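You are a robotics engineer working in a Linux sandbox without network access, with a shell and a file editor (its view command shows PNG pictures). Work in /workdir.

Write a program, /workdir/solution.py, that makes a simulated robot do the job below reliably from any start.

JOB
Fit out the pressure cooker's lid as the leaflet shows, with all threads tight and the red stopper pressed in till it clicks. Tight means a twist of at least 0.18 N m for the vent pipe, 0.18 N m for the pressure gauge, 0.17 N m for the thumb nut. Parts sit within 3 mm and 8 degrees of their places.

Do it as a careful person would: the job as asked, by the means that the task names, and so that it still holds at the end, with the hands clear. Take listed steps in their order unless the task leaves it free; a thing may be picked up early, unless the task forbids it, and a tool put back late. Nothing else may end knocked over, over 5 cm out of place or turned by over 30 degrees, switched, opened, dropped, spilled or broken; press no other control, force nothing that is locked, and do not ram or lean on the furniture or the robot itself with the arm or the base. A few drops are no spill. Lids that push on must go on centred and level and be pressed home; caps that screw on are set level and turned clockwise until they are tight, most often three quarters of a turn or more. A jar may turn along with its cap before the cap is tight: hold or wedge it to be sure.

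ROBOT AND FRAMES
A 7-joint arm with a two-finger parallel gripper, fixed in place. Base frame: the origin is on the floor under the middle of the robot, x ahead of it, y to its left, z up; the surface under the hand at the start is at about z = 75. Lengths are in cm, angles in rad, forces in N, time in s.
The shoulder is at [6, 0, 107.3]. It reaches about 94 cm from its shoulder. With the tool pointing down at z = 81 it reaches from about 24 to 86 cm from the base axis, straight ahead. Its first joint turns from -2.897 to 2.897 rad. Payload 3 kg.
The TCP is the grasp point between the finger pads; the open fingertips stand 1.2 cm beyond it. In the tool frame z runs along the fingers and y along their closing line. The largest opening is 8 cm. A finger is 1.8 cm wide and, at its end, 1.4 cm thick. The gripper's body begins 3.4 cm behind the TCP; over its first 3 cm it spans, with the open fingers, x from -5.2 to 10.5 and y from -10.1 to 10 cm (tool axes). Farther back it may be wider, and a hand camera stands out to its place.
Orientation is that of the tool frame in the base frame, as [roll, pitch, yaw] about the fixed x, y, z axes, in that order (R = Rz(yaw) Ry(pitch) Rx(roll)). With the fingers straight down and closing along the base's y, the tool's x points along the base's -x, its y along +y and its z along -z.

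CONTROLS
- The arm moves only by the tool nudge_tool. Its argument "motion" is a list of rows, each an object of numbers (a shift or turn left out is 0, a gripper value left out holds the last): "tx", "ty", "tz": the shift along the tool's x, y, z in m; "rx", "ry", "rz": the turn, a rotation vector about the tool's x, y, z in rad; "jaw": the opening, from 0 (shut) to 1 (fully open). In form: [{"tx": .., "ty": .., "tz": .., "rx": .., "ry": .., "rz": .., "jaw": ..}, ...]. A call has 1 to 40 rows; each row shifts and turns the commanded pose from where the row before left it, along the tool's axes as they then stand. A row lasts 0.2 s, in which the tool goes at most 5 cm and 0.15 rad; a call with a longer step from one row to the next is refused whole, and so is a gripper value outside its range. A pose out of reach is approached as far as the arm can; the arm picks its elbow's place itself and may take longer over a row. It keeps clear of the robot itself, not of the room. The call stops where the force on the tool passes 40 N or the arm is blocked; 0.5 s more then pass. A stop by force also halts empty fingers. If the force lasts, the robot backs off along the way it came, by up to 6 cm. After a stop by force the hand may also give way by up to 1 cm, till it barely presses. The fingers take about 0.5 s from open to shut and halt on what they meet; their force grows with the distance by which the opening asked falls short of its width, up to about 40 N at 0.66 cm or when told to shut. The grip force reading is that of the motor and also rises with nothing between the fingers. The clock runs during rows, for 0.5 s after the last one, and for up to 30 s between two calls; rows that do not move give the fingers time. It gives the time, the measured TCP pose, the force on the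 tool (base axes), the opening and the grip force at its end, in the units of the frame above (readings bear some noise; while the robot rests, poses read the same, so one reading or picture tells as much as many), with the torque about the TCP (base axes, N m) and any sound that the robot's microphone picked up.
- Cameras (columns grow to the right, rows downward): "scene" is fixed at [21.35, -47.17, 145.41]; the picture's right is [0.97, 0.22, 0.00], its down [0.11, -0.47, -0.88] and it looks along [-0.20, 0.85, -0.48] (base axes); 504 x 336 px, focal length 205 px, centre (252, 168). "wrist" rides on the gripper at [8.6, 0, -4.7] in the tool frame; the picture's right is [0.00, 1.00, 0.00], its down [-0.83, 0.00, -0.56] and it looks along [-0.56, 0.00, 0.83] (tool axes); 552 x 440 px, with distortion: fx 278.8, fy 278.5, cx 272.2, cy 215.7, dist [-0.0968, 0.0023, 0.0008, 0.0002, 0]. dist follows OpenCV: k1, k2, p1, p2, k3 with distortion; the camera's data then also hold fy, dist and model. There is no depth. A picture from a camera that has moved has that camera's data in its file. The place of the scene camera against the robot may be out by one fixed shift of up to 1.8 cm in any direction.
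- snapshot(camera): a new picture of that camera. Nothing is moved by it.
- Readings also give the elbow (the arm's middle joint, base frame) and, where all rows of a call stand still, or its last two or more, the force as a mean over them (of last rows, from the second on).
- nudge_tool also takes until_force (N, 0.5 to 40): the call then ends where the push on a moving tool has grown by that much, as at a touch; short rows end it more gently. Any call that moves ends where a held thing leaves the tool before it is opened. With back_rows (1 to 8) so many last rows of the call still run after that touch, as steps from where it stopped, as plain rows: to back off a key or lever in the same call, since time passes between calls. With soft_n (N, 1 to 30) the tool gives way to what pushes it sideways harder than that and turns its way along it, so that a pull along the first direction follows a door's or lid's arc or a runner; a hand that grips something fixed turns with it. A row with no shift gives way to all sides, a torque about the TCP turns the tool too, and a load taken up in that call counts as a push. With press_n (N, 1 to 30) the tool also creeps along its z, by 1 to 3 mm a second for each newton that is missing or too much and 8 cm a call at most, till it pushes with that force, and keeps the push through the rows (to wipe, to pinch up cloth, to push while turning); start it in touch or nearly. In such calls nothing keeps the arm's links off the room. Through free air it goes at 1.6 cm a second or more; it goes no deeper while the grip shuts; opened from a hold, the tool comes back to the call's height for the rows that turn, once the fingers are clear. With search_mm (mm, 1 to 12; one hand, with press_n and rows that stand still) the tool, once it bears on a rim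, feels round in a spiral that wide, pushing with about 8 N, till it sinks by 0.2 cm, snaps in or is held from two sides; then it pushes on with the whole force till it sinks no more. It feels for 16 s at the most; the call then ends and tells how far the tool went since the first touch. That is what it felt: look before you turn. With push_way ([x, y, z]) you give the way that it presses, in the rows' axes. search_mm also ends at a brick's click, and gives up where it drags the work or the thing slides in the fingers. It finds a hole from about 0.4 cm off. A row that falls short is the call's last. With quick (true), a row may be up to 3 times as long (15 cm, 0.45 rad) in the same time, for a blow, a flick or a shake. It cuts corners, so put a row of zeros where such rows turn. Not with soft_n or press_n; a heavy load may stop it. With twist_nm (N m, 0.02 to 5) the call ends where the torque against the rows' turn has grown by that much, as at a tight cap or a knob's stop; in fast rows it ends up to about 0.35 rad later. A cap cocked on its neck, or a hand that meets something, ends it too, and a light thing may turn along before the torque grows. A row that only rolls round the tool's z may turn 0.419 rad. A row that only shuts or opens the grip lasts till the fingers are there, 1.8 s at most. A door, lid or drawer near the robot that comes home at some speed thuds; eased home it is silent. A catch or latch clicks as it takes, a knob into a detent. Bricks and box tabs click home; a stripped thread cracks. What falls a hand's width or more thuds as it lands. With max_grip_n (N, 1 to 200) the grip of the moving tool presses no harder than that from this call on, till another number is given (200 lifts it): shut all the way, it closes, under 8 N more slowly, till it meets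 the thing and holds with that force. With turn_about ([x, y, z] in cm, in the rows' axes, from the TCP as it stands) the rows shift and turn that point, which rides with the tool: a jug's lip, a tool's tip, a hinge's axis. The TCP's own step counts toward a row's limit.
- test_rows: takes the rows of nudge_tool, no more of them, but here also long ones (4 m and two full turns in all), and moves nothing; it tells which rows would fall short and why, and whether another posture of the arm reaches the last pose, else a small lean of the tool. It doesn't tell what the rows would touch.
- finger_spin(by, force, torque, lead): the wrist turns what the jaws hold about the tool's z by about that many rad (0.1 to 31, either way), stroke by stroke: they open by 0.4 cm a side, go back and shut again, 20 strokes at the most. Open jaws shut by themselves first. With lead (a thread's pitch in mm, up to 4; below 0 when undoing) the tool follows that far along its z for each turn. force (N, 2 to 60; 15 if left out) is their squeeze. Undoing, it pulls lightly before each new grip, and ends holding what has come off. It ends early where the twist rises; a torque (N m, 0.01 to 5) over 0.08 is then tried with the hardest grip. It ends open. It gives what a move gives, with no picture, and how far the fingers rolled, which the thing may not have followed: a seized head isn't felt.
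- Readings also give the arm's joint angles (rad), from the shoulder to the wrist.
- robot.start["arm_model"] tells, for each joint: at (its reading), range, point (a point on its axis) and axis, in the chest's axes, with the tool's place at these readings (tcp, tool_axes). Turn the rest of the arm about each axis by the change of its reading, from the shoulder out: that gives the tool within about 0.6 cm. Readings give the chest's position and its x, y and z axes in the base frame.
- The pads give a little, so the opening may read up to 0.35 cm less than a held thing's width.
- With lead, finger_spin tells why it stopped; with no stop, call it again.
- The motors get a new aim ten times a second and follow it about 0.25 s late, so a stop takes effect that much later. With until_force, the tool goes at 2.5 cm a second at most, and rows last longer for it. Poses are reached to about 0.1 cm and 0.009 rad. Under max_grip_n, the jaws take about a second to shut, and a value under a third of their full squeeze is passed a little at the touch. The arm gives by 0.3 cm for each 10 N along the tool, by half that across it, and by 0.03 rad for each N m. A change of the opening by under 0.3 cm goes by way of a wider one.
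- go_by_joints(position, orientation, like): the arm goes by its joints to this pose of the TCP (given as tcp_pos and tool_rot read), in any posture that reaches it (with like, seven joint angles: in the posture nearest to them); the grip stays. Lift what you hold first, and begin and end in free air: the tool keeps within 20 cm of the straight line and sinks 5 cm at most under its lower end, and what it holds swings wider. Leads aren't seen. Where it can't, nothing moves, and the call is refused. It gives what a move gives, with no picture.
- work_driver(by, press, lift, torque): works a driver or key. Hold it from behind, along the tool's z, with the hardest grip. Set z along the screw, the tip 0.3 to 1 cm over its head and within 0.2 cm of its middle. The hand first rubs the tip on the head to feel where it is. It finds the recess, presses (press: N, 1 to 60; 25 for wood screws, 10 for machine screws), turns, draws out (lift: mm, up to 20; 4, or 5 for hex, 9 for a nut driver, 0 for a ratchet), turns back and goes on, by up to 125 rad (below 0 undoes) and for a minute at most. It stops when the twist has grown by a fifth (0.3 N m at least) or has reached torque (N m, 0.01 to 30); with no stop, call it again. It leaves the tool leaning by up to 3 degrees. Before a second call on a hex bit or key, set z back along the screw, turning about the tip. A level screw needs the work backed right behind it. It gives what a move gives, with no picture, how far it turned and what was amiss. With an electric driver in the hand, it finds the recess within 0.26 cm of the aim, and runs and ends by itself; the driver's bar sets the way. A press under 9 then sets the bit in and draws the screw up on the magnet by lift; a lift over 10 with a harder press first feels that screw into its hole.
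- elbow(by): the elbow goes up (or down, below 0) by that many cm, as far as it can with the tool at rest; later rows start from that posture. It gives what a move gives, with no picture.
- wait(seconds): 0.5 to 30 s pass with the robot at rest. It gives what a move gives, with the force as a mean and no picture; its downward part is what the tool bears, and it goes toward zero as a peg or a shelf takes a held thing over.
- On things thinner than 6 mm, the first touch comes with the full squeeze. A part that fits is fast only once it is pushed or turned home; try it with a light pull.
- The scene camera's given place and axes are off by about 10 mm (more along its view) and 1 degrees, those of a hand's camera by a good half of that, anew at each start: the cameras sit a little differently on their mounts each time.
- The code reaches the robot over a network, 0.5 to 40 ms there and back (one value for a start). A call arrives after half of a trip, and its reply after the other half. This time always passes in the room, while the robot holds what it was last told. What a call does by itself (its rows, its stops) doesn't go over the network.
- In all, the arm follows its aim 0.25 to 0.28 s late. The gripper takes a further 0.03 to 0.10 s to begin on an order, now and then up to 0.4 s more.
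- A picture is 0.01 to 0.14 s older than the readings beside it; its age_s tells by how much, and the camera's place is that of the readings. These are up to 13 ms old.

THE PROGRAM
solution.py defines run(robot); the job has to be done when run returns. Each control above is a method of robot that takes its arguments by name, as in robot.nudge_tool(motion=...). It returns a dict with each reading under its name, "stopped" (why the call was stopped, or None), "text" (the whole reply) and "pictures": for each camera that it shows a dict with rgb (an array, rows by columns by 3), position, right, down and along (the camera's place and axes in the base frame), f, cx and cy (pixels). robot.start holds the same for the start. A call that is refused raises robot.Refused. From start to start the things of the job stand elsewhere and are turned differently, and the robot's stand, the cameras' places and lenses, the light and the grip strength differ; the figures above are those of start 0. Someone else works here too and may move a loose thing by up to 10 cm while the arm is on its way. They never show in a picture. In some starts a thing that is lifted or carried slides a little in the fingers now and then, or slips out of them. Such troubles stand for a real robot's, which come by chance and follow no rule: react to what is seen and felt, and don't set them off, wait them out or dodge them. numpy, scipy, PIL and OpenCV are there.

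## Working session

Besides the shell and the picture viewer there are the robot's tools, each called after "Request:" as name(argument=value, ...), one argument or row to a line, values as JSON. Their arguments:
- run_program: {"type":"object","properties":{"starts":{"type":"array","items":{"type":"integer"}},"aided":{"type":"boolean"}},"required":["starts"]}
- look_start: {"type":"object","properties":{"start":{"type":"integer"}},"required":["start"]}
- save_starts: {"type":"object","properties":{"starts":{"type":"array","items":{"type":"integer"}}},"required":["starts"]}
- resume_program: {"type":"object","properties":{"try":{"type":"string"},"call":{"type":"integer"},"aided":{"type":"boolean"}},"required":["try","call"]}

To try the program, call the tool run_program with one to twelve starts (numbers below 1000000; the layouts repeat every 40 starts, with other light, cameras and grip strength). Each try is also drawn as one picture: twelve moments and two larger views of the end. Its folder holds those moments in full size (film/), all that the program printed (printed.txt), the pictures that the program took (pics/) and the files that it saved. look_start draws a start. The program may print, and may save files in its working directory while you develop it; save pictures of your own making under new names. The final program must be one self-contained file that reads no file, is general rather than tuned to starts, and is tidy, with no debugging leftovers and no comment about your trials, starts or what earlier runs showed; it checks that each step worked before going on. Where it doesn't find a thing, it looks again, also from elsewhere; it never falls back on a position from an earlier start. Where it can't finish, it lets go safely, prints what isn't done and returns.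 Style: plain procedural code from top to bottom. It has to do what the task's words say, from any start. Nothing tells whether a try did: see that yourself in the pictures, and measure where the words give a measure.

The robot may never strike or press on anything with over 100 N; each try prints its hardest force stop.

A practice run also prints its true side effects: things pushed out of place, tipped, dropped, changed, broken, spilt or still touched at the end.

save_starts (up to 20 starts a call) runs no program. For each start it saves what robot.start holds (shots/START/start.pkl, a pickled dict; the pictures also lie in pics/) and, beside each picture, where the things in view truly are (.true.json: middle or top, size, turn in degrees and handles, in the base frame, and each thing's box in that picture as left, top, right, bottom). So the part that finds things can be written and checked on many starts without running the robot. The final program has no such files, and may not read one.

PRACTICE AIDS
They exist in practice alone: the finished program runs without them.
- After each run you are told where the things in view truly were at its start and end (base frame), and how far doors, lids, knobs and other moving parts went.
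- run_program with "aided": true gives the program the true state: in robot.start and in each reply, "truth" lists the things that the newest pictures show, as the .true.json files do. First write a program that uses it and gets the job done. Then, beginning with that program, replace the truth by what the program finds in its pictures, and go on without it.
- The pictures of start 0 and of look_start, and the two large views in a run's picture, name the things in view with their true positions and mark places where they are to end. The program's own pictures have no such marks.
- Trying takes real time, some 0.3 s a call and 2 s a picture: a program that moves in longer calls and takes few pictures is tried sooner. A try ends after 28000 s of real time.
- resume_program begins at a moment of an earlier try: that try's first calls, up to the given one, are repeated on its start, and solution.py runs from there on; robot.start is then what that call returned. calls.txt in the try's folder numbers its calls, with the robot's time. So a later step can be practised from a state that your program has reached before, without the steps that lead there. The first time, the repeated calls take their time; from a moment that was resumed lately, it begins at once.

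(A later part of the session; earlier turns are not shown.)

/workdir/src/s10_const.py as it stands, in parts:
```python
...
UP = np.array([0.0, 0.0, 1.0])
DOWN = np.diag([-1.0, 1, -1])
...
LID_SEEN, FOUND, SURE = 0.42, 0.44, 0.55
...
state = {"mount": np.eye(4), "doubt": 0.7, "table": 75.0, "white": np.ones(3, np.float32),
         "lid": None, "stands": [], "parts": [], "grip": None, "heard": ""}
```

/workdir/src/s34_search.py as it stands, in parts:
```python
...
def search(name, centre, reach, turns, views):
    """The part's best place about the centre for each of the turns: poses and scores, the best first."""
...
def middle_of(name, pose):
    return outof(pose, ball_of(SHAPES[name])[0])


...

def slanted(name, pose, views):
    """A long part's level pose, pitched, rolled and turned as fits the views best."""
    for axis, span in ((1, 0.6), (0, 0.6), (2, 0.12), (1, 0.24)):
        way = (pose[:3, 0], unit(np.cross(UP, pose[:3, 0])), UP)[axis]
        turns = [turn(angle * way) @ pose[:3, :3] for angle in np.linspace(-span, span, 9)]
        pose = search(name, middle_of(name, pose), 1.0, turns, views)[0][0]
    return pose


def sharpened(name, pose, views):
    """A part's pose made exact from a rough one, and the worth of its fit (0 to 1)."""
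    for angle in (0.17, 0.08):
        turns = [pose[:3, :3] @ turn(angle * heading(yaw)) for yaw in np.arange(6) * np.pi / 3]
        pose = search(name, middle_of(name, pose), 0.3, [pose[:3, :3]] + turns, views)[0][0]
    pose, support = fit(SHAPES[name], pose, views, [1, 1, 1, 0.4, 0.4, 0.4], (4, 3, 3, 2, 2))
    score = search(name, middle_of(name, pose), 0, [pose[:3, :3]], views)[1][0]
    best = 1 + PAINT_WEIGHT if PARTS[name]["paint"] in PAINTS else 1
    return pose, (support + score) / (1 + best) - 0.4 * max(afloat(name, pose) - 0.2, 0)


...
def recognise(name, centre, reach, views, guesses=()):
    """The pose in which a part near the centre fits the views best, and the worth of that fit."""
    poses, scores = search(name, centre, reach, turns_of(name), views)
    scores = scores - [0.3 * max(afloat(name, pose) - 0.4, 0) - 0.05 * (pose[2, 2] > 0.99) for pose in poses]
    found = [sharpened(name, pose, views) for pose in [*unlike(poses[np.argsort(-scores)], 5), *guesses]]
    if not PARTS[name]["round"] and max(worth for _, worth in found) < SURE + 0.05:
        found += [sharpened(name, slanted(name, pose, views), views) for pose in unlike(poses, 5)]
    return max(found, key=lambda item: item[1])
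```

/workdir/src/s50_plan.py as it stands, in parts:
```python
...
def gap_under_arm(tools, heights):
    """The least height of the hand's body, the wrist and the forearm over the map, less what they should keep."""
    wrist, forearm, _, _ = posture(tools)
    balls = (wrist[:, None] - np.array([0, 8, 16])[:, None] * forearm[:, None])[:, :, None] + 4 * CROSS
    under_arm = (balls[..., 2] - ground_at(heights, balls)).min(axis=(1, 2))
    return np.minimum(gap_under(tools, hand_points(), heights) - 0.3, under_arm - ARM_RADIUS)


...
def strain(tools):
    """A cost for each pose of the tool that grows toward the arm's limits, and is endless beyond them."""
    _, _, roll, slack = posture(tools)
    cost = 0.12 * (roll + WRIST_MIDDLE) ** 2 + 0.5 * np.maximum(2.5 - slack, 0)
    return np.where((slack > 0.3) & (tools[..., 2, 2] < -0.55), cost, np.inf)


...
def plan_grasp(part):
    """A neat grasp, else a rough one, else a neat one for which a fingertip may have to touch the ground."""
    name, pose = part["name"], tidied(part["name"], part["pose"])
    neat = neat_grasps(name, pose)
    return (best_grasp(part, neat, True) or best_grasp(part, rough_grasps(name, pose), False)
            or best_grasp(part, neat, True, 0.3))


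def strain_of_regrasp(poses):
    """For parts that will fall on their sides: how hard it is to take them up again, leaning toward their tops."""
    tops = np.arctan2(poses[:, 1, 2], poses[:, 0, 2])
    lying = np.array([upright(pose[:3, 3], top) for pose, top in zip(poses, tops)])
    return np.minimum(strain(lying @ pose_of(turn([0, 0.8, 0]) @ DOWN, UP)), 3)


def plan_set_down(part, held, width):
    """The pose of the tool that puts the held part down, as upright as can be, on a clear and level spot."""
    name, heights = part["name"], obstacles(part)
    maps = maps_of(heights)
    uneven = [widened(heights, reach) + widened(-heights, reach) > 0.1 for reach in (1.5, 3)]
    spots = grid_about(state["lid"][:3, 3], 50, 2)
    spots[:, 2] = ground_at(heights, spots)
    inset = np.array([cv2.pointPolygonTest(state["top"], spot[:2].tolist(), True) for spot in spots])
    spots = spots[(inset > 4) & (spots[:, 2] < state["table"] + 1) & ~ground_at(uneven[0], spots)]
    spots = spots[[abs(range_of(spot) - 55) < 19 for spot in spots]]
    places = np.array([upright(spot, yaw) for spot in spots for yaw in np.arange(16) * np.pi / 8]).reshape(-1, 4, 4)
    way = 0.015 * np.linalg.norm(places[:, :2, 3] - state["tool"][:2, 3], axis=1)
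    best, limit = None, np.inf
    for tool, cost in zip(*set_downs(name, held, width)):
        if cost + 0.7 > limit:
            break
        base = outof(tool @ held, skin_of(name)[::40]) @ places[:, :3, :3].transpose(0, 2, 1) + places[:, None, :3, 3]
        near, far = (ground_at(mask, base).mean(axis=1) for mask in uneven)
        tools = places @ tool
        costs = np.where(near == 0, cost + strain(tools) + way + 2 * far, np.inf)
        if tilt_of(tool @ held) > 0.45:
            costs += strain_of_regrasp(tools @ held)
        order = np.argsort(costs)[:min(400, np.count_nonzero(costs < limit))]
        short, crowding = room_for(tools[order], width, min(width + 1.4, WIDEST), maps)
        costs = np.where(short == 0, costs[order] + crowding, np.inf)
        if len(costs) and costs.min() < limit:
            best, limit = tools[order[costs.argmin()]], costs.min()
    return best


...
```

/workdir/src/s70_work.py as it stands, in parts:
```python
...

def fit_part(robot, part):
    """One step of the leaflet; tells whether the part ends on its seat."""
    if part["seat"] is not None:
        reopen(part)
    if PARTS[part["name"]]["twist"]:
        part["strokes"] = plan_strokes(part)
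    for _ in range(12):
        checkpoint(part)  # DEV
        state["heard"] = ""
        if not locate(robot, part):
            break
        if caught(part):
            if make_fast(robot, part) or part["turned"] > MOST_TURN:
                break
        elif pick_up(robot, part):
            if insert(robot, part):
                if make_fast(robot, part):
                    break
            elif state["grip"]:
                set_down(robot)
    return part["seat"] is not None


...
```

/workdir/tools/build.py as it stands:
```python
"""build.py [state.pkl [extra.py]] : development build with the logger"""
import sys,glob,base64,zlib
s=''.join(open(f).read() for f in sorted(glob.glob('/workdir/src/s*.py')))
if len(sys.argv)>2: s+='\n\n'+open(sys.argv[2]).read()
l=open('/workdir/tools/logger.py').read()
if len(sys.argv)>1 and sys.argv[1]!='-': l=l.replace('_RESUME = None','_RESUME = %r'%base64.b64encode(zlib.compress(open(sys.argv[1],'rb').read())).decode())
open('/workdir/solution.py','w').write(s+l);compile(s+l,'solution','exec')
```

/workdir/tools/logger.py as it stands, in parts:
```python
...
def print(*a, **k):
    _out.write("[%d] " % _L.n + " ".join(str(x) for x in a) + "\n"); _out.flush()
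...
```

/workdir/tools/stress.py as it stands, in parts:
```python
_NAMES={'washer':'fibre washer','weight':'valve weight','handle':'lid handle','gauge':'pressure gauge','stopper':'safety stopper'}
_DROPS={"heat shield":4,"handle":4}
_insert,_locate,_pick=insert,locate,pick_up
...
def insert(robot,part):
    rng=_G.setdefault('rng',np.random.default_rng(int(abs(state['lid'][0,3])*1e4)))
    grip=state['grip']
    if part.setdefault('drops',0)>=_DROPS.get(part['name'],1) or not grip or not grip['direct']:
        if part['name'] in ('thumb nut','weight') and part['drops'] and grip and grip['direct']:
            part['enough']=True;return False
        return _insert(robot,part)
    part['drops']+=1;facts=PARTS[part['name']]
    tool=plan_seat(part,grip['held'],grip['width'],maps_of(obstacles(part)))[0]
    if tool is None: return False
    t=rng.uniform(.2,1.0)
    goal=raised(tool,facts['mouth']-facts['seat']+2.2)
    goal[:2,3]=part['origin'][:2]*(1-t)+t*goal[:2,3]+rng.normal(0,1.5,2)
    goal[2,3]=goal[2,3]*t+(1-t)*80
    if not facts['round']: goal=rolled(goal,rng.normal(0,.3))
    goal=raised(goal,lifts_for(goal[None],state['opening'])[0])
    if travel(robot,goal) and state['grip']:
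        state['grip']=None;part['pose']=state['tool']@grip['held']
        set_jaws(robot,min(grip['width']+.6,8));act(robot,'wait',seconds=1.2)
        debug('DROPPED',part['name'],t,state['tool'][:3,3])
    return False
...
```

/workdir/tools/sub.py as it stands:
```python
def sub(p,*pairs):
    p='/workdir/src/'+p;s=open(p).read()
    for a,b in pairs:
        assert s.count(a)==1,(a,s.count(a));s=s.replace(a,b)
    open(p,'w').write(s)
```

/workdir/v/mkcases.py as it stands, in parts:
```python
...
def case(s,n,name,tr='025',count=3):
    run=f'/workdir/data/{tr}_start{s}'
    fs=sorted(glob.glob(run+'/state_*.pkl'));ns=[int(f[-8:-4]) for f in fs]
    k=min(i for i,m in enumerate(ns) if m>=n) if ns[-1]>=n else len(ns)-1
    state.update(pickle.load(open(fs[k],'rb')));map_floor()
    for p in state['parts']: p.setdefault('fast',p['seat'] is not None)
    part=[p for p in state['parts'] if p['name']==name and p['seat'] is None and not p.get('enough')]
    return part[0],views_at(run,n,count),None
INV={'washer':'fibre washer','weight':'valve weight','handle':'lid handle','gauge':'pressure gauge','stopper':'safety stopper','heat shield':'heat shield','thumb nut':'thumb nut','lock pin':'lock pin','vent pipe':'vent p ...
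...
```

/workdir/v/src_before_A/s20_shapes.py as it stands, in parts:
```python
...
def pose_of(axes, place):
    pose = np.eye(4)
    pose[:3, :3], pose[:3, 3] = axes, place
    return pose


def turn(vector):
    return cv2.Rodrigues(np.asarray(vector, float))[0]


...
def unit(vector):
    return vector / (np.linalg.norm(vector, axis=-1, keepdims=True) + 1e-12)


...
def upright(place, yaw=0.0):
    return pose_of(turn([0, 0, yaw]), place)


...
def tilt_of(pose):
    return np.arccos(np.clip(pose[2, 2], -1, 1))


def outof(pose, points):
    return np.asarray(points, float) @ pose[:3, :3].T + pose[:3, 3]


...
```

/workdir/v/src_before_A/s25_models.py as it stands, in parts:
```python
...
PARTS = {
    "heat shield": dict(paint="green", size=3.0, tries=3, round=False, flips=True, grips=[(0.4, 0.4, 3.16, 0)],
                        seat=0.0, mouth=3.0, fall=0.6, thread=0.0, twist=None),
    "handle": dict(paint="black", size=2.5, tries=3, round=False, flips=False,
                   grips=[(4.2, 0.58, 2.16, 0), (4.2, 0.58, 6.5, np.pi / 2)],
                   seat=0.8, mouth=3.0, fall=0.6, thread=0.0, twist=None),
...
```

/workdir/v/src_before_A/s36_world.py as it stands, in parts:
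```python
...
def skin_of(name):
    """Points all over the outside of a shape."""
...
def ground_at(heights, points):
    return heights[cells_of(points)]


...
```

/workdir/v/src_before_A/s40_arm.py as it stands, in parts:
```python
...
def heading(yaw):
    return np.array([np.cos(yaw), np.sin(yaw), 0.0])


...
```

```bash
cd /workdir && python - <<'E'
exec(open('tools/sub.py').read())
s=open('src/s34_search.py').read()
a=s.index('def slanted(');b=s.index('def sharpened(')
new='''def slanted(name, pose, views):
    """A long part's level pose, rolled, pitched and turned as fits the views best."""
    for spans, counts in (((0, 0.6, 0.24), (1, 9, 7)), ((0.6, 0, 0), (9, 1, 1)), ((0.12, 0.1, 0.04), (3, 3, 3))):
        along, across = pose[:3, 0], unit(np.cross(UP, pose[:3, 0]))
        angles = itertools.product(*(np.linspace(-span, span, count) for span, count in zip(spans, counts)))
        turns = [turn(yaw * UP) @ turn(pitch * across) @ turn(roll * along) for roll, pitch, yaw in angles]
        pose = search(name, middle_of(name, pose), 1.5, turns @ pose[:3, :3], views)[0][0]
    return pose


'''
open('src/s34_search.py','w').write(s[:a]+new+s[b:])
sub('s34_search.py',('< SURE + 0.05:','< SURE + 0.13:'))
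E
awk -F'[][]' '$2>=780 && $2<=1120' data/025_start26/notes.txt | cut -c1-190 | head -70; grep -h "close handle\|close heat" data/026_start*/notes.txt | cut -c1-40 | awk '{print $3,$4,$5}' | tr '\n' ';'
```

```text
[783] close heat shield 0.69 [49.06 27.07 79.12] 0.08
[783] CHECK heat shield 2 err 0.1 tilt 0 180 [49.0, 27.1, 79.2] -48.0
[783] grasp None
[783] ===== heat shield t 4782 clock 1945.7
[792] close heat shield 0.69 [49.03 27.09 79.15] 0.09
[792] CHECK heat shield 2 err 0.06 tilt 0 180 [49.0, 27.1, 79.2] -48.0
[792] grasp None
[792] ===== heat shield t 4809 clock 1970.2
[801] close heat shield 0.68 [49.04 27.07 79.14] 0.17
[801] CHECK heat shield 2 err 0.08 tilt 0 180 [49.0, 27.1, 79.2] -48.0
[801] grasp None
[801] ===== heat shield t 4843 clock 1994.4
[810] close heat shield 0.68 [49.05 27.08 79.13] 0.16
[810] CHECK heat shield 2 err 0.09 tilt 0 180 [49.0, 27.1, 79.2] -48.0
[810] grasp None
[810] ===== heat shield t 4875 clock 2019.2
[819] close heat shield 0.68 [49.05 27.06 79.14] 0.16
[819] CHECK heat shield 2 err 0.09 tilt 0 180 [49.0, 27.1, 79.2] -48.0
[819] grasp None
[819] ===== heat shield t 4906 clock 2044.3
[828] close heat shield 0.68 [49.06 27.06 79.13] 0.44
[828] CHECK heat shield 2 err 0.1 tilt 0 180 [49.0, 27.1, 79.2] -48.0
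[828] grasp None
[828] ===== heat shield t 4938 clock 2069.9
[837] close heat shield 0.69 [49.03 27.08 79.11] 0.26
[837] CHECK heat shield 2 err 0.1 tilt 0 180 [49.0, 27.1, 79.2] -48.0
[837] grasp None
[837] ===== heat shield t 4962 clock 2094.6
[846] close heat shield 0.68 [49.04 27.07 79.15] 0.09
[846] CHECK heat shield 2 err 0.07 tilt 0 180 [49.0, 27.1, 79.2] -48.0
[846] grasp None
[846] RESULT heat shield False 12
[846] ===== handle t 4999 clock 2118.4
[856] close handle 0.71 [77.68 13.93 78.21] 0.12
[856] CHECK handle 0 err 0.12 tilt 0 0 [77.7, 14.0, 78.3] -61.0
[856] grasp (True, True, array([0.  , 0.  , 0.25]), 0, 0, 7.9, array([-0.31,  7.17]))
[859] still there 0.71
[861] gripped 6.6 6.5 [ 0.03 -0.03 -0.04]
[865] DROPPED handle 0.43 [62.68 24.14 85.41]
[865] ===== handle t 5027 clock 2168.5
[874] close handle 0.27 [63.89 23.89 77.29] 166.5
[883] nearby handle 0.69
[893] close handle 0.7 [67.47 26.04 76.15] 92.71
[893] CHECK handle 1 err 0.07 tilt 93 93 [67.5, 26.0, 76.2] -94.0
[893] grasp (True, False, array([0., 0., 1.]), 90, 3, 7.9, array([-2.7 ,  8.66]))
[897] still there 0.63
[899] gripped 6.57 6.5 [ 0.    0.03 -0.  ]
[900] set down (array([71.77, 29.54, 79.58]), 40, 50, array([0.99, 5.28]))
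[903] put at [-0.16  0.05  0.08]
[905] ===== handle t 5104 clock 2251.7
[914] close handle 0.7 [70.88 31.34 76.19] 92.54
[914] CHECK handle 1 err 0.06 tilt 93 93 [70.9, 31.4, 76.2] 22.0
[914] grasp (True, False, array([0.65, 0.  , 0.45]), 105, 12, 7.9, array([1.43, 5.7 ]))
[917] still there 0.73
[919] gripped 6.58 6.5 [ 0.03 -0.03 -0.  ]
[920] set down (array([71.49, 30.21, 78.12]), 55, 50, array([0.99, 5.12]))
[922] put at [-0.08  0.02  0.1 ]
[924] ===== handle t 5138 clock 2294.9
[933] close handle 0.7 [71.11 30.91 76.17] 92.69
[933] CHECK handle 1 err 0.09 tilt 93 93 [71.1, 31.0, 76.2] 22.0
[933] grasp (True, False, array([0.  , 0.  , 0.45]), 105, 12, 7.9, array([1.43, 5.62]))
[936] still there 0.7
[938] gripped 6.61 6.5 [-0.05  0.04 -0.05]
[939] set down (array([71.29, 30.68, 78.65]), 55, 50, array([0.99, 5.31]))
[941] put at [-0.07  0.14  0.03]
[943] ===== handle t 5180 clock 2337.5
[952] close handle 0.69 [70.88 31.59 76.16] 92.82
[952] CHECK handle 1 err 0.05 tilt 93 93 [70.9, 31.6, 76.2] 23.0
[952] grasp (True, False, array([0. , 0. , 0.6]), 112, 20, 7.3, array([1.31, 6.82]))
[955] still there 0.67
heat shield 0.74;handle 0.68 [;heat shield 0.72;handle 0.69 [72.27;heat shield 0.7;handle 0.68 [81.1;handle 0.24 [68.01;handle 0.69 [76.38;heat shield 0.71;handle 0.68 [58.86;heat shield 0.73;handle 0.71 [76.15;heat shield 0.71;handle 0.65 [;heat shield 0.73;handle 0.68 [80.12;heat shield 0.73;handle 0.72 [62.39;heat shield 0.75;handle 0.71 [66.27;heat shield 0.7;handle 0.69 [77.77;heat shield 0.71;heat shield 0.71;handle 0.67 [72.49;heat shield 0.71;handle 0.7 [77.08;
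```

```bash
cd /workdir && python - <<'E'
exec(open('tools/sub.py').read())
sub('s50_plan.py',
('''def strain_of_regrasp(poses):''','''def cost_of_regrasp(name, poses, heights):'''),
('''    return np.minimum(strain(lying @ pose_of(turn([0, 0.8, 0]) @ DOWN, UP)), 3)
''','''    tools = lying @ pose_of(turn([0, 0.8, 0]) @ DOWN, [PARTS[name]["grips"][0][0], 0, 1])
    return np.minimum(strain(tools) - 3 * np.minimum(gap_under_arm(tools, heights), 0), 3)
'''),
('''            costs += strain_of_regrasp(tools @ held)
''','''            costs[costs < limit] += cost_of_regrasp(name, tools[costs < limit] @ held, maps[1])
'''),
('''    lying = np.array([upright(pose[:3, 3], top) for pose, top in zip(poses, tops)])
''','''    lying = np.array([upright(pose[:3, 3], top) for pose, top in zip(poses, tops)]).reshape(-1, 4, 4)
'''))
E
cat > v/t_d.py <<'E'
exec(open('/workdir/v/mkcases.py').read())
import time
for s,n,name in [(26,893,'handle'),(10,862,'handle'),(19,850,'handle'),(29,665,'handle'),(21,838,'handle')][int(sys.argv[1])::2]:
    part,vs,_=case(s,n,name);part['tried']=[]
    t=[t for v in vs for t in v['truth'] if t['name']==INV[name]][0]
    part['pose'],w=recognise(name,np.array(t['centre']),2.0,vs)
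    for it in range(5):
        t0=time.time();g=plan_grasp(part)
        if g is None: print('None');break
        print(s,'grasp lean in part',round(180-np.degrees(tilt_of(g['held']))),'tool',round(180-np.degrees(tilt_of(g['tool']))),g['direct'],'%.0fs'%(time.time()-t0))
        if g['direct']: break
        state['tool']=g['tool'];t0=time.time();tool=plan_set_down(part,g['held'],g['width'])
        p=tool@g['held'];tilt=np.degrees(tilt_of(p));print('   down',tool[:3,3],'tilt',round(tilt),'%.0fs'%(time.time()-t0))
        top=np.arctan2(p[1,2],p[0,2]);side=np.cross(UP,heading(top));want=np.radians(92.7 if tilt>25 else 0)
        R=turn(side*(want-np.radians(tilt)))@p[:3,:3];q=pose_of(R,p[:3,3]+heading(top)*1.0);sk=outof(q,skin_of(name));q[2,3]-=np.min(sk[:,2]-ground_at(state['floor'],sk));part['pose']=q
E
export OMP_NUM_THREADS=1 OPENBLAS_NUM_THREADS=1; timeout 550 python v/t_d.py 0 > v/o0.txt 2>&1 & timeout 550 python v/t_d.py 1 > v/o1.txt 2>&1; wait; cat v/o0.txt v/o1.txt
```

```text
26 grasp lean in part 90 tool 3 False 3s
   down [22.72 56.49 80.39] tilt 40 1s
26 grasp lean in part 38 tool 55 False 3s
   down [24.9  59.36 80.06] tilt 0 1s
26 grasp lean in part 0 tool 0 True 0s
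19 grasp lean in part 75 tool 18 False 2s
   down [18.88 60.39 80.11] tilt 35 1s
19 grasp lean in part 38 tool 55 False 3s
   down [18.99 59.29 80.17] tilt 0 0s
19 grasp lean in part 0 tool 0 True 0s
21 grasp lean in part 52 tool 40 False 2s
   down [77.96 11.69 80.77] tilt 15 1s
21 grasp lean in part 0 tool 0 True 0s
10 grasp lean in part 90 tool 3 False 3s
   down [50.84 38.67 80.44] tilt 40 1s
10 grasp lean in part 38 tool 55 False 3s
   down [55.96 39.41 80.09] tilt 0 1s
10 grasp lean in part 0 tool 0 True 0s
29 grasp lean in part 60 tool 32 False 4s
   down [27.46 56.14 81.12] tilt 15 0s
29 grasp lean in part 0 tool 0 True 0s
```

```bash
cd /workdir && python - <<'E'
exec(open('tools/sub.py').read())
sub('s70_work.py',('    for _ in range(12):\n        checkpoint','    for _ in range(18):\n        checkpoint'))
s=open('tools/stress.py').read()
s=s[:s.index('def fit_part')]
s=s.replace('_DROPS={"heat shield":4,"handle":4}','_DROPS={"heat shield":3,"handle":1}')
a=s.index("    if part.setdefault('drops',0)>=");b=s.index("    part['drops']+=1")
s=s[:a]+"""    part.setdefault('todo',_DROPS.get(part['name'],int(rng.random()<.4)))
    if part.setdefault('drops',0)>=part['todo'] or not grip or not grip['direct']:
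        return _insert(robot,part)
"""+s[b:]
open('tools/stress2.py','w').write(s)
E
python tools/build.py - tools/stress2.py && python -m pyflakes solution.py 2>/dev/null | head
```

```text
(no output)
```

Request:
run_program(
  starts=[280,282,286,290,291,294,299,301,306,309,311,315],
  aided=true,
)

```text
start 280: the program ran to its end; ended at 1759 s after 1061 calls; force stops 0; side effects: none; picture: runs/035_start280/film.png
truly, at the start (base frame, cm): cooker lid middle [52.4, 37.8, 78.4], turned -47.0 degrees; fibre washer middle [19.8, 53.7, 77.0], turned -45.0 degrees; fibre washer middle [26.2, 47.4, 77.0], turned -45.0 degrees; valve weight middle [30.1, 54.3, 77.3], turned -41.0 degrees; lock pin middle [38.3, 70.2, 77.7], turned 61.0 degrees; heat shield middle [74.3, 13.1, 77.2], turned -52.0 degrees; lid handle middle [86.9, 16.1, 78.3], turned -82.0 degrees; vent pipe middle [29.8, 78.0, 76.9], turned -65.0 degrees; pressure gauge middle [15.0, 61.1, 76.7], turned 77.0 degrees; safety stopper middle [17.4, 71.0, 76.1], turned -144.0 degrees; thumb nut middle [66.7, -3.2, 75.7], turned 132.0 degrees; thumb nut middle [45.4, 16.4, 75.7], turned 58.0 degrees; valve board middle [30.8, 58.3, 76.5], turned -45.0 degrees
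truly, at the end (base frame, cm): cooker lid middle [52.3, 37.7, 78.4], turned -47.0 degrees; fibre washer middle [52.2, 46.2, 79.5], turned -73.0 degrees; valve weight middle [52.3, 46.3, 83.3], turned -63.0 degrees; lock pin middle [50.5, 29.2, 80.5], turned 28.0 degrees; heat shield middle [51.6, 37.0, 79.2], turned -47.0 degrees; lid handle middle [51.7, 37.1, 82.1], turned -47.0 degrees; vent pipe middle [52.3, 46.2, 81.7], turned 24.0 degrees; pressure gauge middle [60.8, 37.2, 81.5], turned 93.0 degrees; safety stopper middle [43.6, 36.4, 80.0], turned -92.0 degrees; thumb nut middle [55.8, 32.5, 81.2], turned -129.0 degrees; thumb nut middle [47.3, 41.6, 81.2], turned -132.0 degrees; cooker lid leaflet middle [70.6, 67.6, 88.3], turned -46.0 degrees; valve board middle [30.8, 58.3, 76.5], turned -45.0 degrees; handle board middle [76.6, 15.0, 76.5], turned -52.0 degrees

start 282: the program ran to its end; ended at 1513 s after 835 calls; force stops 0; side effects: none; picture: runs/035_start282/film.png
truly, at the start (base frame, cm): cooker lid middle [45.8, 32.4, 78.4], turned -45.0 degrees; fibre washer middle [16.3, 50.2, 77.0], turned -45.0 degrees; fibre washer middle [22.6, 43.8, 77.0], turned -45.0 degrees; valve weight middle [21.7, 64.8, 77.0], turned 78.0 degrees; lock pin middle [43.2, 62.7, 76.6], turned 51.0 degrees; heat shield middle [69.7, 10.9, 77.2], turned -33.0 degrees; lid handle middle [78.3, 14.9, 78.3], turned 121.0 degrees; vent pipe middle [15.2, 56.8, 77.7], turned -165.0 degrees; pressure gauge middle [38.8, 56.6, 77.5], turned 44.0 degrees; safety stopper middle [29.1, 46.0, 76.9], turned -28.0 degrees; thumb nut middle [68.7, 23.8, 76.5], turned 90.0 degrees; thumb nut middle [64.9, -1.0, 76.2], turned -132.0 degrees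; handle board middle [71.3, 13.4, 76.5], turned -33.0 degrees
truly, at the end (base frame, cm): cooker lid middle [45.6, 32.2, 78.4], turned -45.0 degrees; fibre washer middle [45.3, 40.7, 79.5], turned -70.0 degrees; valve weight middle [45.3, 40.7, 83.3], turned 34.0 degrees; lock pin middle [44.1, 23.6, 80.5], turned 94.0 degrees; heat shield middle [44.9, 31.5, 79.2], turned -45.0 degrees; lid handle middle [45.0, 31.5, 82.1], turned 135.0 degrees; vent pipe middle [45.4, 40.7, 81.7], turned -131.0 degrees; pressure gauge middle [54.1, 31.9, 81.5], turned 143.0 degrees; safety stopper middle [37.0, 30.6, 80.0], turned -47.0 degrees; thumb nut middle [49.3, 27.1, 81.2], turned 166.0 degrees; thumb nut middle [40.5, 35.9, 81.2], turned 82.0 degrees; valve board middle [27.2, 54.8, 76.5], turned -45.0 degrees; cooker lid leaflet middle [65.0, 63.7, 88.3], turned -34.0 degrees; handle board middle [71.3, 13.4, 76.5], turned -33.0 degrees

start 286: the program ran to its end; ended at 1727 s after 1096 calls; force stops 0; side effects: none; picture: runs/035_start286/film.png
truly, at the start (base frame, cm): cooker lid middle [58.9, 35.2, 78.4], turned -45.0 degrees; fibre washer middle [26.9, 53.7, 77.0], turned -45.0 degrees; fibre washer middle [33.2, 47.4, 77.0], turned -45.0 degrees; valve weight middle [33.7, 52.9, 77.3], turned 44.0 degrees; lock pin middle [24.6, 44.4, 76.6], turned -51.0 degrees; heat shield middle [79.2, 13.3, 77.2], turned -45.0 degrees; lid handle middle [81.5, -1.1, 78.1], turned 136.0 degrees; vent pipe middle [21.7, 55.5, 77.7], turned -151.0 degrees; pressure gauge middle [50.9, 59.3, 77.5], turned -53.0 degrees; safety stopper middle [20.3, 62.1, 76.1], turned 110.0 degrees; thumb nut middle [62.3, 8.2, 75.7], turned -83.0 degrees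; thumb nut middle [66.4, 3.5, 75.7], turned 43.0 degrees
truly, at the end (base frame, cm): cooker lid middle [58.6, 35.1, 78.4], turned -46.0 degrees; fibre washer middle [58.5, 43.5, 79.5], turned -75.0 degrees; valve weight middle [58.5, 43.5, 83.3], turned -5.0 degrees; lock pin middle [56.8, 26.5, 80.5], turned -98.0 degrees; heat shield middle [57.8, 34.4, 79.2], turned -46.0 degrees; lid handle middle [57.9, 34.3, 82.1], turned 134.0 degrees; vent pipe middle [58.4, 43.5, 81.7], turned -126.0 degrees; pressure gauge middle [67.0, 34.6, 81.5], turned 29.0 degrees; safety stopper middle [49.9, 33.7, 80.0], turned 66.0 degrees; thumb nut middle [53.5, 38.8, 81.2], turned 14.0 degrees; thumb nut middle [62.1, 29.9, 81.2], turned 59.0 degrees; handle board middle [81.4, 15.6, 76.5], turned -46.0 degrees; valve board middle [37.7, 58.4, 76.5], turned -45.0 degrees; cooker lid leaflet middle [80.2, 67.0, 88.3], turned -39.0 degrees

start 290: the program ran to its end; ended at 1595 s after 902 calls; force stops 0; side effects: none; picture: runs/035_start290/film.png
truly, at the start (base frame, cm): cooker lid middle [51.8, 3.8, 78.4], turned -94.0 degrees; fibre washer middle [42.0, 39.0, 77.0], turned -90.0 degrees; fibre washer middle [42.0, 30.0, 77.0], turned -90.0 degrees; valve weight middle [35.1, 49.3, 76.5], turned -167.0 degrees; lock pin middle [71.5, 30.8, 76.6], turned -177.0 degrees; heat shield middle [50.0, -27.5, 77.2], turned -94.0 degrees; lid handle middle [36.1, -34.4, 77.5], turned -94.0 degrees; vent pipe middle [55.8, 51.5, 76.9], turned 74.0 degrees; pressure gauge middle [46.2, 50.2, 76.7], turned -25.0 degrees; safety stopper middle [35.0, 24.3, 76.1], turned -126.0 degrees; thumb nut middle [41.6, -18.6, 76.5], turned -29.0 degrees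; thumb nut middle [55.0, -26.5, 76.5], turned -85.0 degrees
truly, at the end (base frame, cm): cooker lid middle [51.8, 3.7, 78.4], turned -93.0 degrees; fibre washer middle [58.0, 9.6, 79.5], turned -135.0 degrees; valve weight middle [35.1, 49.3, 76.5], turned -167.0 degrees; lock pin middle [44.3, -0.8, 80.5], turned -172.0 degrees; heat shield middle [60.2, -26.9, 77.4], turned -90.0 degrees; lid handle middle [36.1, -34.4, 77.5], turned -94.0 degrees; vent pipe middle [58.0, 9.6, 81.7], turned 164.0 degrees; pressure gauge middle [57.3, -2.8, 81.5], turned 36.0 degrees; safety stopper middle [44.9, 9.1, 80.0], turned 170.0 degrees; thumb nut middle [41.6, -18.6, 76.5], turned -29.0 degrees; thumb nut middle [55.0, -26.5, 76.5], turned -85.0 degrees; valve board middle [53.0, 34.5, 76.5], turned -90.0 degrees; cooker lid leaflet middle [87.7, -5.0, 88.3], turned -74.0 degrees; handle board middle [53.0, -27.7, 76.5], turned -94.0 degrees

start 291: the program ran to its end; ended at 1604 s after 959 calls; force stops 0; side effects: none; picture: runs/035_start291/film.png
truly, at the start (base frame, cm): cooker lid middle [37.8, 37.1, 78.4], turned -45.0 degrees; fibre washer middle [5.7, 53.7, 77.0], turned -45.0 degrees; fibre washer middle [12.0, 47.4, 77.0], turned -45.0 degrees; valve weight middle [29.6, 57.9, 77.3], turned 150.0 degrees; lock pin middle [17.0, 61.4, 77.4], turned -132.0 degrees; heat shield middle [59.4, 13.6, 77.2], turned -45.0 degrees; lid handle middle [73.1, 17.3, 78.3], turned 1.0 degrees; vent pipe middle [10.1, 67.9, 77.3], turned 76.0 degrees; pressure gauge middle [-4.9, 50.5, 76.7], turned -175.0 degrees; safety stopper middle [-0.1, 64.3, 76.1], turned 102.0 degrees; thumb nut middle [46.7, 2.3, 75.7], turned -167.0 degrees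; thumb nut middle [44.5, 13.7, 76.2], turned 64.0 degrees; handle board middle [61.5, 15.7, 76.5], turned -45.0 degrees
truly, at the end (base frame, cm): cooker lid middle [37.7, 37.0, 78.4], turned -45.0 degrees; fibre washer middle [37.3, 45.5, 79.5], turned -76.0 degrees; valve weight middle [37.3, 45.5, 83.3], turned 139.0 degrees; lock pin middle [36.2, 28.4, 80.5], turned 167.0 degrees; heat shield middle [36.9, 36.2, 79.2], turned 135.0 degrees; lid handle middle [37.0, 36.3, 82.1], turned 136.0 degrees; vent pipe middle [37.3, 45.5, 81.7], turned -166.0 degrees; pressure gauge middle [46.1, 36.8, 81.5], turned -172.0 degrees; safety stopper middle [29.0, 35.4, 80.0], turned 66.0 degrees; thumb nut middle [41.4, 31.9, 81.2], turned -71.0 degrees; thumb nut middle [32.5, 40.6, 81.2], turned -120.0 degrees; cooker lid leaflet middle [58.9, 65.7, 88.3], turned -34.0 degrees; valve board middle [16.6, 58.3, 76.5], turned -45.0 degrees; handle board middle [61.5, 15.7, 76.5], turned -45.0 degrees

start 294: the program ran to its end; ended at 1900 s after 1110 calls; force stops 0; side effects: none; picture: runs/035_start294/film.png
truly, at the start (base frame, cm): cooker lid middle [51.4, 36.5, 78.4], turned -47.0 degrees; fibre washer middle [20.8, 53.6, 77.0], turned -46.0 degrees; fibre washer middle [27.0, 47.1, 77.0], turned -46.0 degrees; valve weight middle [35.5, 55.5, 77.3], turned -132.0 degrees; lock pin middle [17.8, 67.1, 76.6], turned -131.0 degrees; heat shield middle [71.1, 13.8, 77.2], turned -45.0 degrees; lid handle middle [58.8, 4.1, 77.5], turned 115.0 degrees; vent pipe middle [30.2, 52.0, 77.7], turned 52.0 degrees; pressure gauge middle [42.2, 72.6, 76.7], turned -94.0 degrees; safety stopper middle [15.0, 48.4, 76.1], turned -15.0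 degrees; thumb nut middle [81.0, 8.0, 76.1], turned 95.0 degrees; thumb nut middle [74.0, 30.5, 76.5], turned -84.0 degrees; valve board middle [31.8, 58.0, 76.5], turned -46.0 degrees
truly, at the end (base frame, cm): cooker lid middle [51.4, 36.6, 78.4], turned -47.0 degrees; fibre washer middle [51.4, 45.0, 79.5], turned -110.0 degrees; valve weight middle [51.4, 45.1, 83.3], turned -151.0 degrees; lock pin middle [49.5, 28.1, 80.5], turned 156.0 degrees; heat shield middle [50.7, 35.9, 79.2], turned -47.0 degrees; lid handle middle [50.7, 35.9, 82.1], turned 133.0 degrees; vent pipe middle [51.5, 45.1, 81.7], turned 100.0 degrees; pressure gauge middle [59.9, 35.9, 81.5], turned 148.0 degrees; safety stopper middle [42.7, 35.4, 80.0], turned -137.0 degrees; thumb nut middle [46.5, 40.5, 81.2], turned -117.0 degrees; thumb nut middle [54.9, 31.3, 81.2], turned -17.0 degrees; valve board middle [31.7, 58.0, 76.5], turned -46.0 degrees; cooker lid leaflet middle [82.9, 52.7, 88.3], turned -45.0 degrees; handle board middle [73.2, 15.9, 76.5], turned -45.0 degrees

start 299: the program ran to its end; ended at 1616 s after 990 calls; force stops 0; side effects: none; picture: runs/035_start299/film.png
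truly, at the start (base frame, cm): cooker lid middle [38.6, 29.7, 78.4], turned -45.0 degrees; fibre washer middle [9.2, 50.2, 77.0], turned -45.0 degrees; fibre washer middle [15.6, 43.8, 77.0], turned -45.0 degrees; valve weight middle [38.3, 75.3, 76.5], turned -112.0 degrees; lock pin middle [30.2, 51.0, 77.4], turned 157.0 degrees; heat shield middle [63.5, 7.5, 77.2], turned -33.0 degrees; lid handle middle [66.2, 15.5, 78.3], turned 140.0 degrees; vent pipe middle [-1.0, 55.2, 76.9], turned -55.0 degrees; pressure gauge middle [9.8, 37.1, 76.7], turned -99.0 degrees; safety stopper middle [21.8, 45.2, 76.9], turned 57.0 degrees; thumb nut middle [52.6, 1.9, 76.5], turned -13.0 degrees; thumb nut middle [59.5, 1.5, 76.5], turned 97.0 degrees; valve board middle [20.2, 54.8, 76.5], turned -45.0 degrees
truly, at the end (base frame, cm): cooker lid middle [38.5, 29.5, 78.4], turned -44.0 degrees; fibre washer middle [38.1, 38.0, 79.5], turned 108.0 degrees; valve weight middle [38.1, 38.1, 83.3], turned -111.0 degrees; lock pin middle [37.0, 21.0, 80.5], turned 127.0 degrees; heat shield middle [37.8, 28.9, 79.2], turned 136.0 degrees; lid handle middle [37.8, 28.8, 82.1], turned 135.0 degrees; vent pipe middle [38.1, 38.0, 81.7], turned 40.0 degrees; pressure gauge middle [47.0, 29.3, 81.5], turned -80.0 degrees; safety stopper middle [29.9, 27.9, 80.0], turned 14.0 degrees; thumb nut middle [42.2, 24.5, 81.2], turned 83.0 degrees; thumb nut middle [33.3, 33.2, 81.2], turned -142.0 degrees; valve board middle [20.1, 54.8, 76.5], turned -45.0 degrees; handle board middle [65.2, 10.0, 76.5], turned -33.0 degrees; cooker lid leaflet middle [69.1, 56.0, 88.3], turned -44.0 degrees

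start 301: the program ran to its end; ended at 1550 s after 840 calls; force stops 0; side effects: none; picture: runs/035_start301/film.png
truly, at the start (base frame, cm): cooker lid middle [51.7, 29.2, 78.4], turned -47.0 degrees; fibre washer middle [21.4, 46.2, 77.0], turned -40.0 degrees; fibre washer middle [28.3, 40.4, 77.0], turned -40.0 degrees; valve weight middle [30.8, 45.6, 77.3], turned -135.0 degrees; lock pin middle [33.9, 40.0, 77.4], turned -9.0 degrees; heat shield middle [73.7, 6.5, 77.2], turned -47.0 degrees; lid handle middle [72.5, 1.0, 78.3], turned 134.0 degrees; vent pipe middle [15.5, 41.2, 76.9], turned -57.0 degrees; pressure gauge middle [19.1, 33.0, 76.7], turned 93.0 degrees; safety stopper middle [45.7, 55.8, 76.9], turned -84.0 degrees; thumb nut middle [65.6, 0.2, 76.5], turned 39.0 degrees; thumb nut middle [67.6, -9.8, 75.7], turned -18.0 degrees
truly, at the end (base frame, cm): cooker lid middle [51.7, 29.2, 78.4], turned -47.0 degrees; fibre washer middle [60.2, 28.6, 79.5], turned -80.0 degrees; fibre washer middle [51.7, 37.7, 79.5], turned 22.0 degrees; valve weight middle [30.8, 45.6, 77.3], turned -135.0 degrees; lock pin middle [49.9, 20.7, 80.5], turned -42.0 degrees; heat shield middle [77.7, 11.2, 76.2], turned -46.0 degrees; lid handle middle [72.6, 1.0, 78.3], turned 134.0 degrees; vent pipe middle [51.7, 37.7, 81.7], turned 13.0 degrees; pressure gauge middle [60.2, 28.6, 81.5], turned 158.0 degrees; safety stopper middle [43.0, 27.9, 80.0], turned -62.0 degrees; thumb nut middle [65.8, 0.3, 76.5], turned 39.0 degrees; thumb nut middle [67.6, -9.8, 75.7], turned -18.0 degrees; valve board middle [31.9, 51.8, 76.5], turned -40.0 degrees; cooker lid leaflet middle [72.4, 59.6, 88.3], turned -46.0 degrees; handle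 board middle [76.1, 8.7, 76.5], turned -47.0 degrees

start 306: the program ran to its end; ended at 1888 s after 1346 calls; force stops 0; side effects: none; picture: runs/035_start306/film.png
truly, at the start (base frame, cm): cooker lid middle [48.6, 33.8, 78.4], turned -43.0 degrees; fibre washer middle [16.3, 50.2, 77.0], turned -45.0 degrees; fibre washer middle [22.6, 43.8, 77.0], turned -45.0 degrees; valve weight middle [42.5, 64.7, 76.5], turned -140.0 degrees; lock pin middle [29.7, 59.1, 77.4], turned -45.0 degrees; heat shield middle [69.8, 9.7, 77.2], turned -61.0 degrees; lid handle middle [77.7, 14.0, 78.3], turned -61.0 degrees; vent pipe middle [24.5, 29.6, 76.9], turned 143.0 degrees; pressure gauge middle [20.5, 70.1, 76.7], turned -132.0 degrees; safety stopper middle [27.0, 55.9, 76.9], turned -125.0 degrees; thumb nut middle [81.9, 17.5, 76.5], turned 84.0 degrees; thumb nut middle [84.6, 11.9, 76.5], turned -34.0 degrees; handle board middle [72.4, 11.1, 76.5], turned -61.0 degrees
truly, at the end (base frame, cm): cooker lid middle [48.4, 33.8, 78.4], turned -43.0 degrees; fibre washer middle [47.8, 42.3, 79.5], turned 62.0 degrees; valve weight middle [47.8, 42.3, 83.3], turned 125.0 degrees; lock pin middle [47.2, 25.2, 80.5], turned -76.0 degrees; heat shield middle [47.8, 33.1, 79.2], turned -43.0 degrees; lid handle middle [47.8, 33.2, 82.1], turned -43.0 degrees; vent pipe middle [47.8, 42.3, 81.7], turned -169.0 degrees; pressure gauge middle [56.9, 33.9, 81.5], turned -112.0 degrees; safety stopper middle [39.9, 31.9, 80.0], turned -164.0 degrees; thumb nut middle [52.3, 28.9, 81.2], turned -58.0 degrees; thumb nut middle [43.2, 37.3, 81.2], turned 82.0 degrees; cooker lid leaflet middle [69.5, 60.6, 88.3], turned -41.0 degrees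; valve board middle [27.2, 54.8, 76.5], turned -45.0 degrees; handle board middle [72.4, 11.1, 76.5], turned -61.0 degrees

start 309: the program ran to its end; ended at 1598 s after 818 calls; force stops 0; side effects: none; picture: runs/035_start309/film.png
truly, at the start (base frame, cm): cooker lid middle [49.9, 35.6, 78.4], turned -132.0 degrees; fibre washer middle [19.4, 52.7, 77.0], turned -45.0 degrees; fibre washer middle [25.8, 46.4, 77.0], turned -45.0 degrees; valve weight middle [45.4, 70.1, 76.5], turned 130.0 degrees; lock pin middle [49.1, 66.0, 76.6], turned 118.0 degrees; heat shield middle [71.1, 13.8, 77.2], turned -45.0 degrees; lid handle middle [74.5, 23.3, 78.3], turned -41.0 degrees; vent pipe middle [27.1, 64.5, 77.7], turned -70.0 degrees; pressure gauge middle [15.9, 63.9, 76.7], turned -65.0 degrees; safety stopper middle [33.7, 68.3, 76.9], turned -174.0 degrees; thumb nut middle [86.4, 7.0, 75.7], turned 92.0 degrees; thumb nut middle [56.7, 5.5, 75.7], turned -84.0 degrees; valve board middle [30.4, 57.3, 76.5], turned -45.0 degrees
truly, at the end (base frame, cm): cooker lid middle [49.9, 35.5, 78.4], turned -132.0 degrees; valve weight middle [45.4, 70.1, 76.5], turned 130.0 degrees; lock pin middle [41.2, 36.6, 80.5], turned 143.0 degrees; heat shield middle [61.7, 21.7, 75.4], turned -136.0 degrees; lid handle middle [74.6, 23.3, 78.3], turned -41.0 degrees; vent pipe middle [58.4, 36.1, 81.7], turned -158.0 degrees; pressure gauge middle [50.0, 27.0, 81.5], turned -51.0 degrees; safety stopper middle [47.9, 44.0, 80.0], turned 165.0 degrees; thumb nut middle [86.4, 7.0, 75.7], turned 92.0 degrees; thumb nut middle [56.7, 5.5, 75.7], turned -84.0 degrees; valve board middle [30.4, 57.3, 76.5], turned -45.0 degrees; handle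 board middle [73.2, 15.9, 76.5], turned -45.0 degrees; cooker lid leaflet middle [73.0, 65.6, 88.3], turned -54.0 degrees

start 311: the program ran to its end; ended at 1937 s after 1346 calls; force stops 0; side effects: none; picture: runs/035_start311/film.png
truly, at the start (base frame, cm): cooker lid middle [43.8, 27.6, 78.4], turned -45.0 degrees; fibre washer middle [12.7, 46.7, 77.0], turned -45.0 degrees; fibre washer middle [19.1, 40.3, 77.0], turned -45.0 degrees; valve weight middle [17.9, 30.5, 76.5], turned -19.0 degrees; lock pin middle [19.7, 52.7, 77.4], turned -180.0 degrees; heat shield middle [67.0, 3.0, 77.2], turned -40.0 degrees; lid handle middle [77.0, 4.9, 78.3], turned 115.0 degrees; vent pipe middle [13.2, 52.3, 77.7], turned -124.0 degrees; pressure gauge middle [6.8, 57.5, 76.7], turned -42.0 degrees; safety stopper middle [41.6, 66.1, 76.1], turned -164.0 degrees; thumb nut middle [56.8, -9.7, 75.7], turned 13.0 degrees; thumb nut middle [78.5, 13.8, 76.5], turned 167.0 degrees; valve board middle [23.7, 51.3, 76.5], turned -45.0 degrees
truly, at the end (base frame, cm): cooker lid middle [43.6, 27.4, 78.4], turned -45.0 degrees; fibre washer middle [43.4, 35.8, 79.5], turned -82.0 degrees; valve weight middle [43.3, 35.8, 83.3], turned -32.0 degrees; lock pin middle [42.0, 18.8, 80.5], turned 124.0 degrees; heat shield middle [42.8, 26.7, 79.2], turned -45.0 degrees; lid handle middle [42.8, 26.8, 82.1], turned -45.0 degrees; vent pipe middle [43.3, 35.9, 81.7], turned -101.0 degrees; pressure gauge middle [52.0, 27.1, 81.5], turned 30.0 degrees; safety stopper middle [34.9, 25.9, 80.0], turned -170.0 degrees; thumb nut middle [47.2, 22.3, 81.2], turned -99.0 degrees; thumb nut middle [38.5, 31.1, 81.2], turned -98.0 degrees; valve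 board middle [23.7, 51.3, 76.5], turned -45.0 degrees; cooker lid leaflet middle [71.5, 54.0, 88.3], turned -32.0 degrees; handle board middle [68.9, 5.3, 76.5], turned -40.0 degrees

start 315: the program ran to its end; ended at 1773 s after 1131 calls; force stops 0; side effects: none; picture: runs/035_start315/film.png
truly, at the start (base frame, cm): cooker lid middle [68.0, -0.5, 78.4], turned -90.0 degrees; fibre washer middle [57.0, 34.0, 77.0], turned -90.0 degrees; fibre washer middle [57.0, 25.0, 77.0], turned -90.0 degrees; valve weight middle [66.1, 43.6, 76.5], turned -157.0 degrees; lock pin middle [88.3, 28.4, 76.6], turned 144.0 degrees; heat shield middle [65.6, -30.5, 77.2], turned -88.0 degrees; lid handle middle [53.6, -23.4, 78.3], turned 17.0 degrees; vent pipe middle [76.1, 25.6, 77.7], turned 11.0 degrees; pressure gauge middle [67.7, 35.5, 77.5], turned 145.0 degrees; safety stopper middle [58.5, 19.7, 76.9], turned -176.0 degrees; thumb nut middle [54.2, -35.2, 76.5], turned 97.0 degrees; thumb nut middle [50.5, -41.8, 75.7], turned 83.0 degrees; valve board middle [68.0, 29.5, 76.5], turned -90.0 degrees
truly, at the end (base frame, cm): cooker lid middle [68.0, -0.4, 78.4], turned -90.0 degrees; fibre washer middle [73.8, 5.8, 79.5], turned -119.0 degrees; valve weight middle [73.8, 5.9, 83.3], turned 168.0 degrees; lock pin middle [60.8, -5.4, 80.5], turned 44.0 degrees; heat shield middle [67.0, -0.3, 79.2], turned 90.0 degrees; lid handle middle [67.0, -0.5, 82.1], turned 90.0 degrees; vent pipe middle [73.8, 5.8, 81.7], turned 27.0 degrees; pressure gauge middle [73.8, -6.6, 81.5], turned 173.0 degrees; safety stopper middle [60.8, 4.6, 80.0], turned 65.0 degrees; thumb nut middle [67.0, 5.8, 81.2], turned -164.0 degrees; thumb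 nut middle [67.0, -6.6, 81.2], turned -59.0 degrees; cooker lid leaflet middle [100.0, -9.2, 88.3], turned -84.0 degrees; valve board middle [68.0, 29.5, 76.5], turned -90.0 degrees; handle board middle [68.6, -30.4, 76.5], turned -88.0 degrees
```

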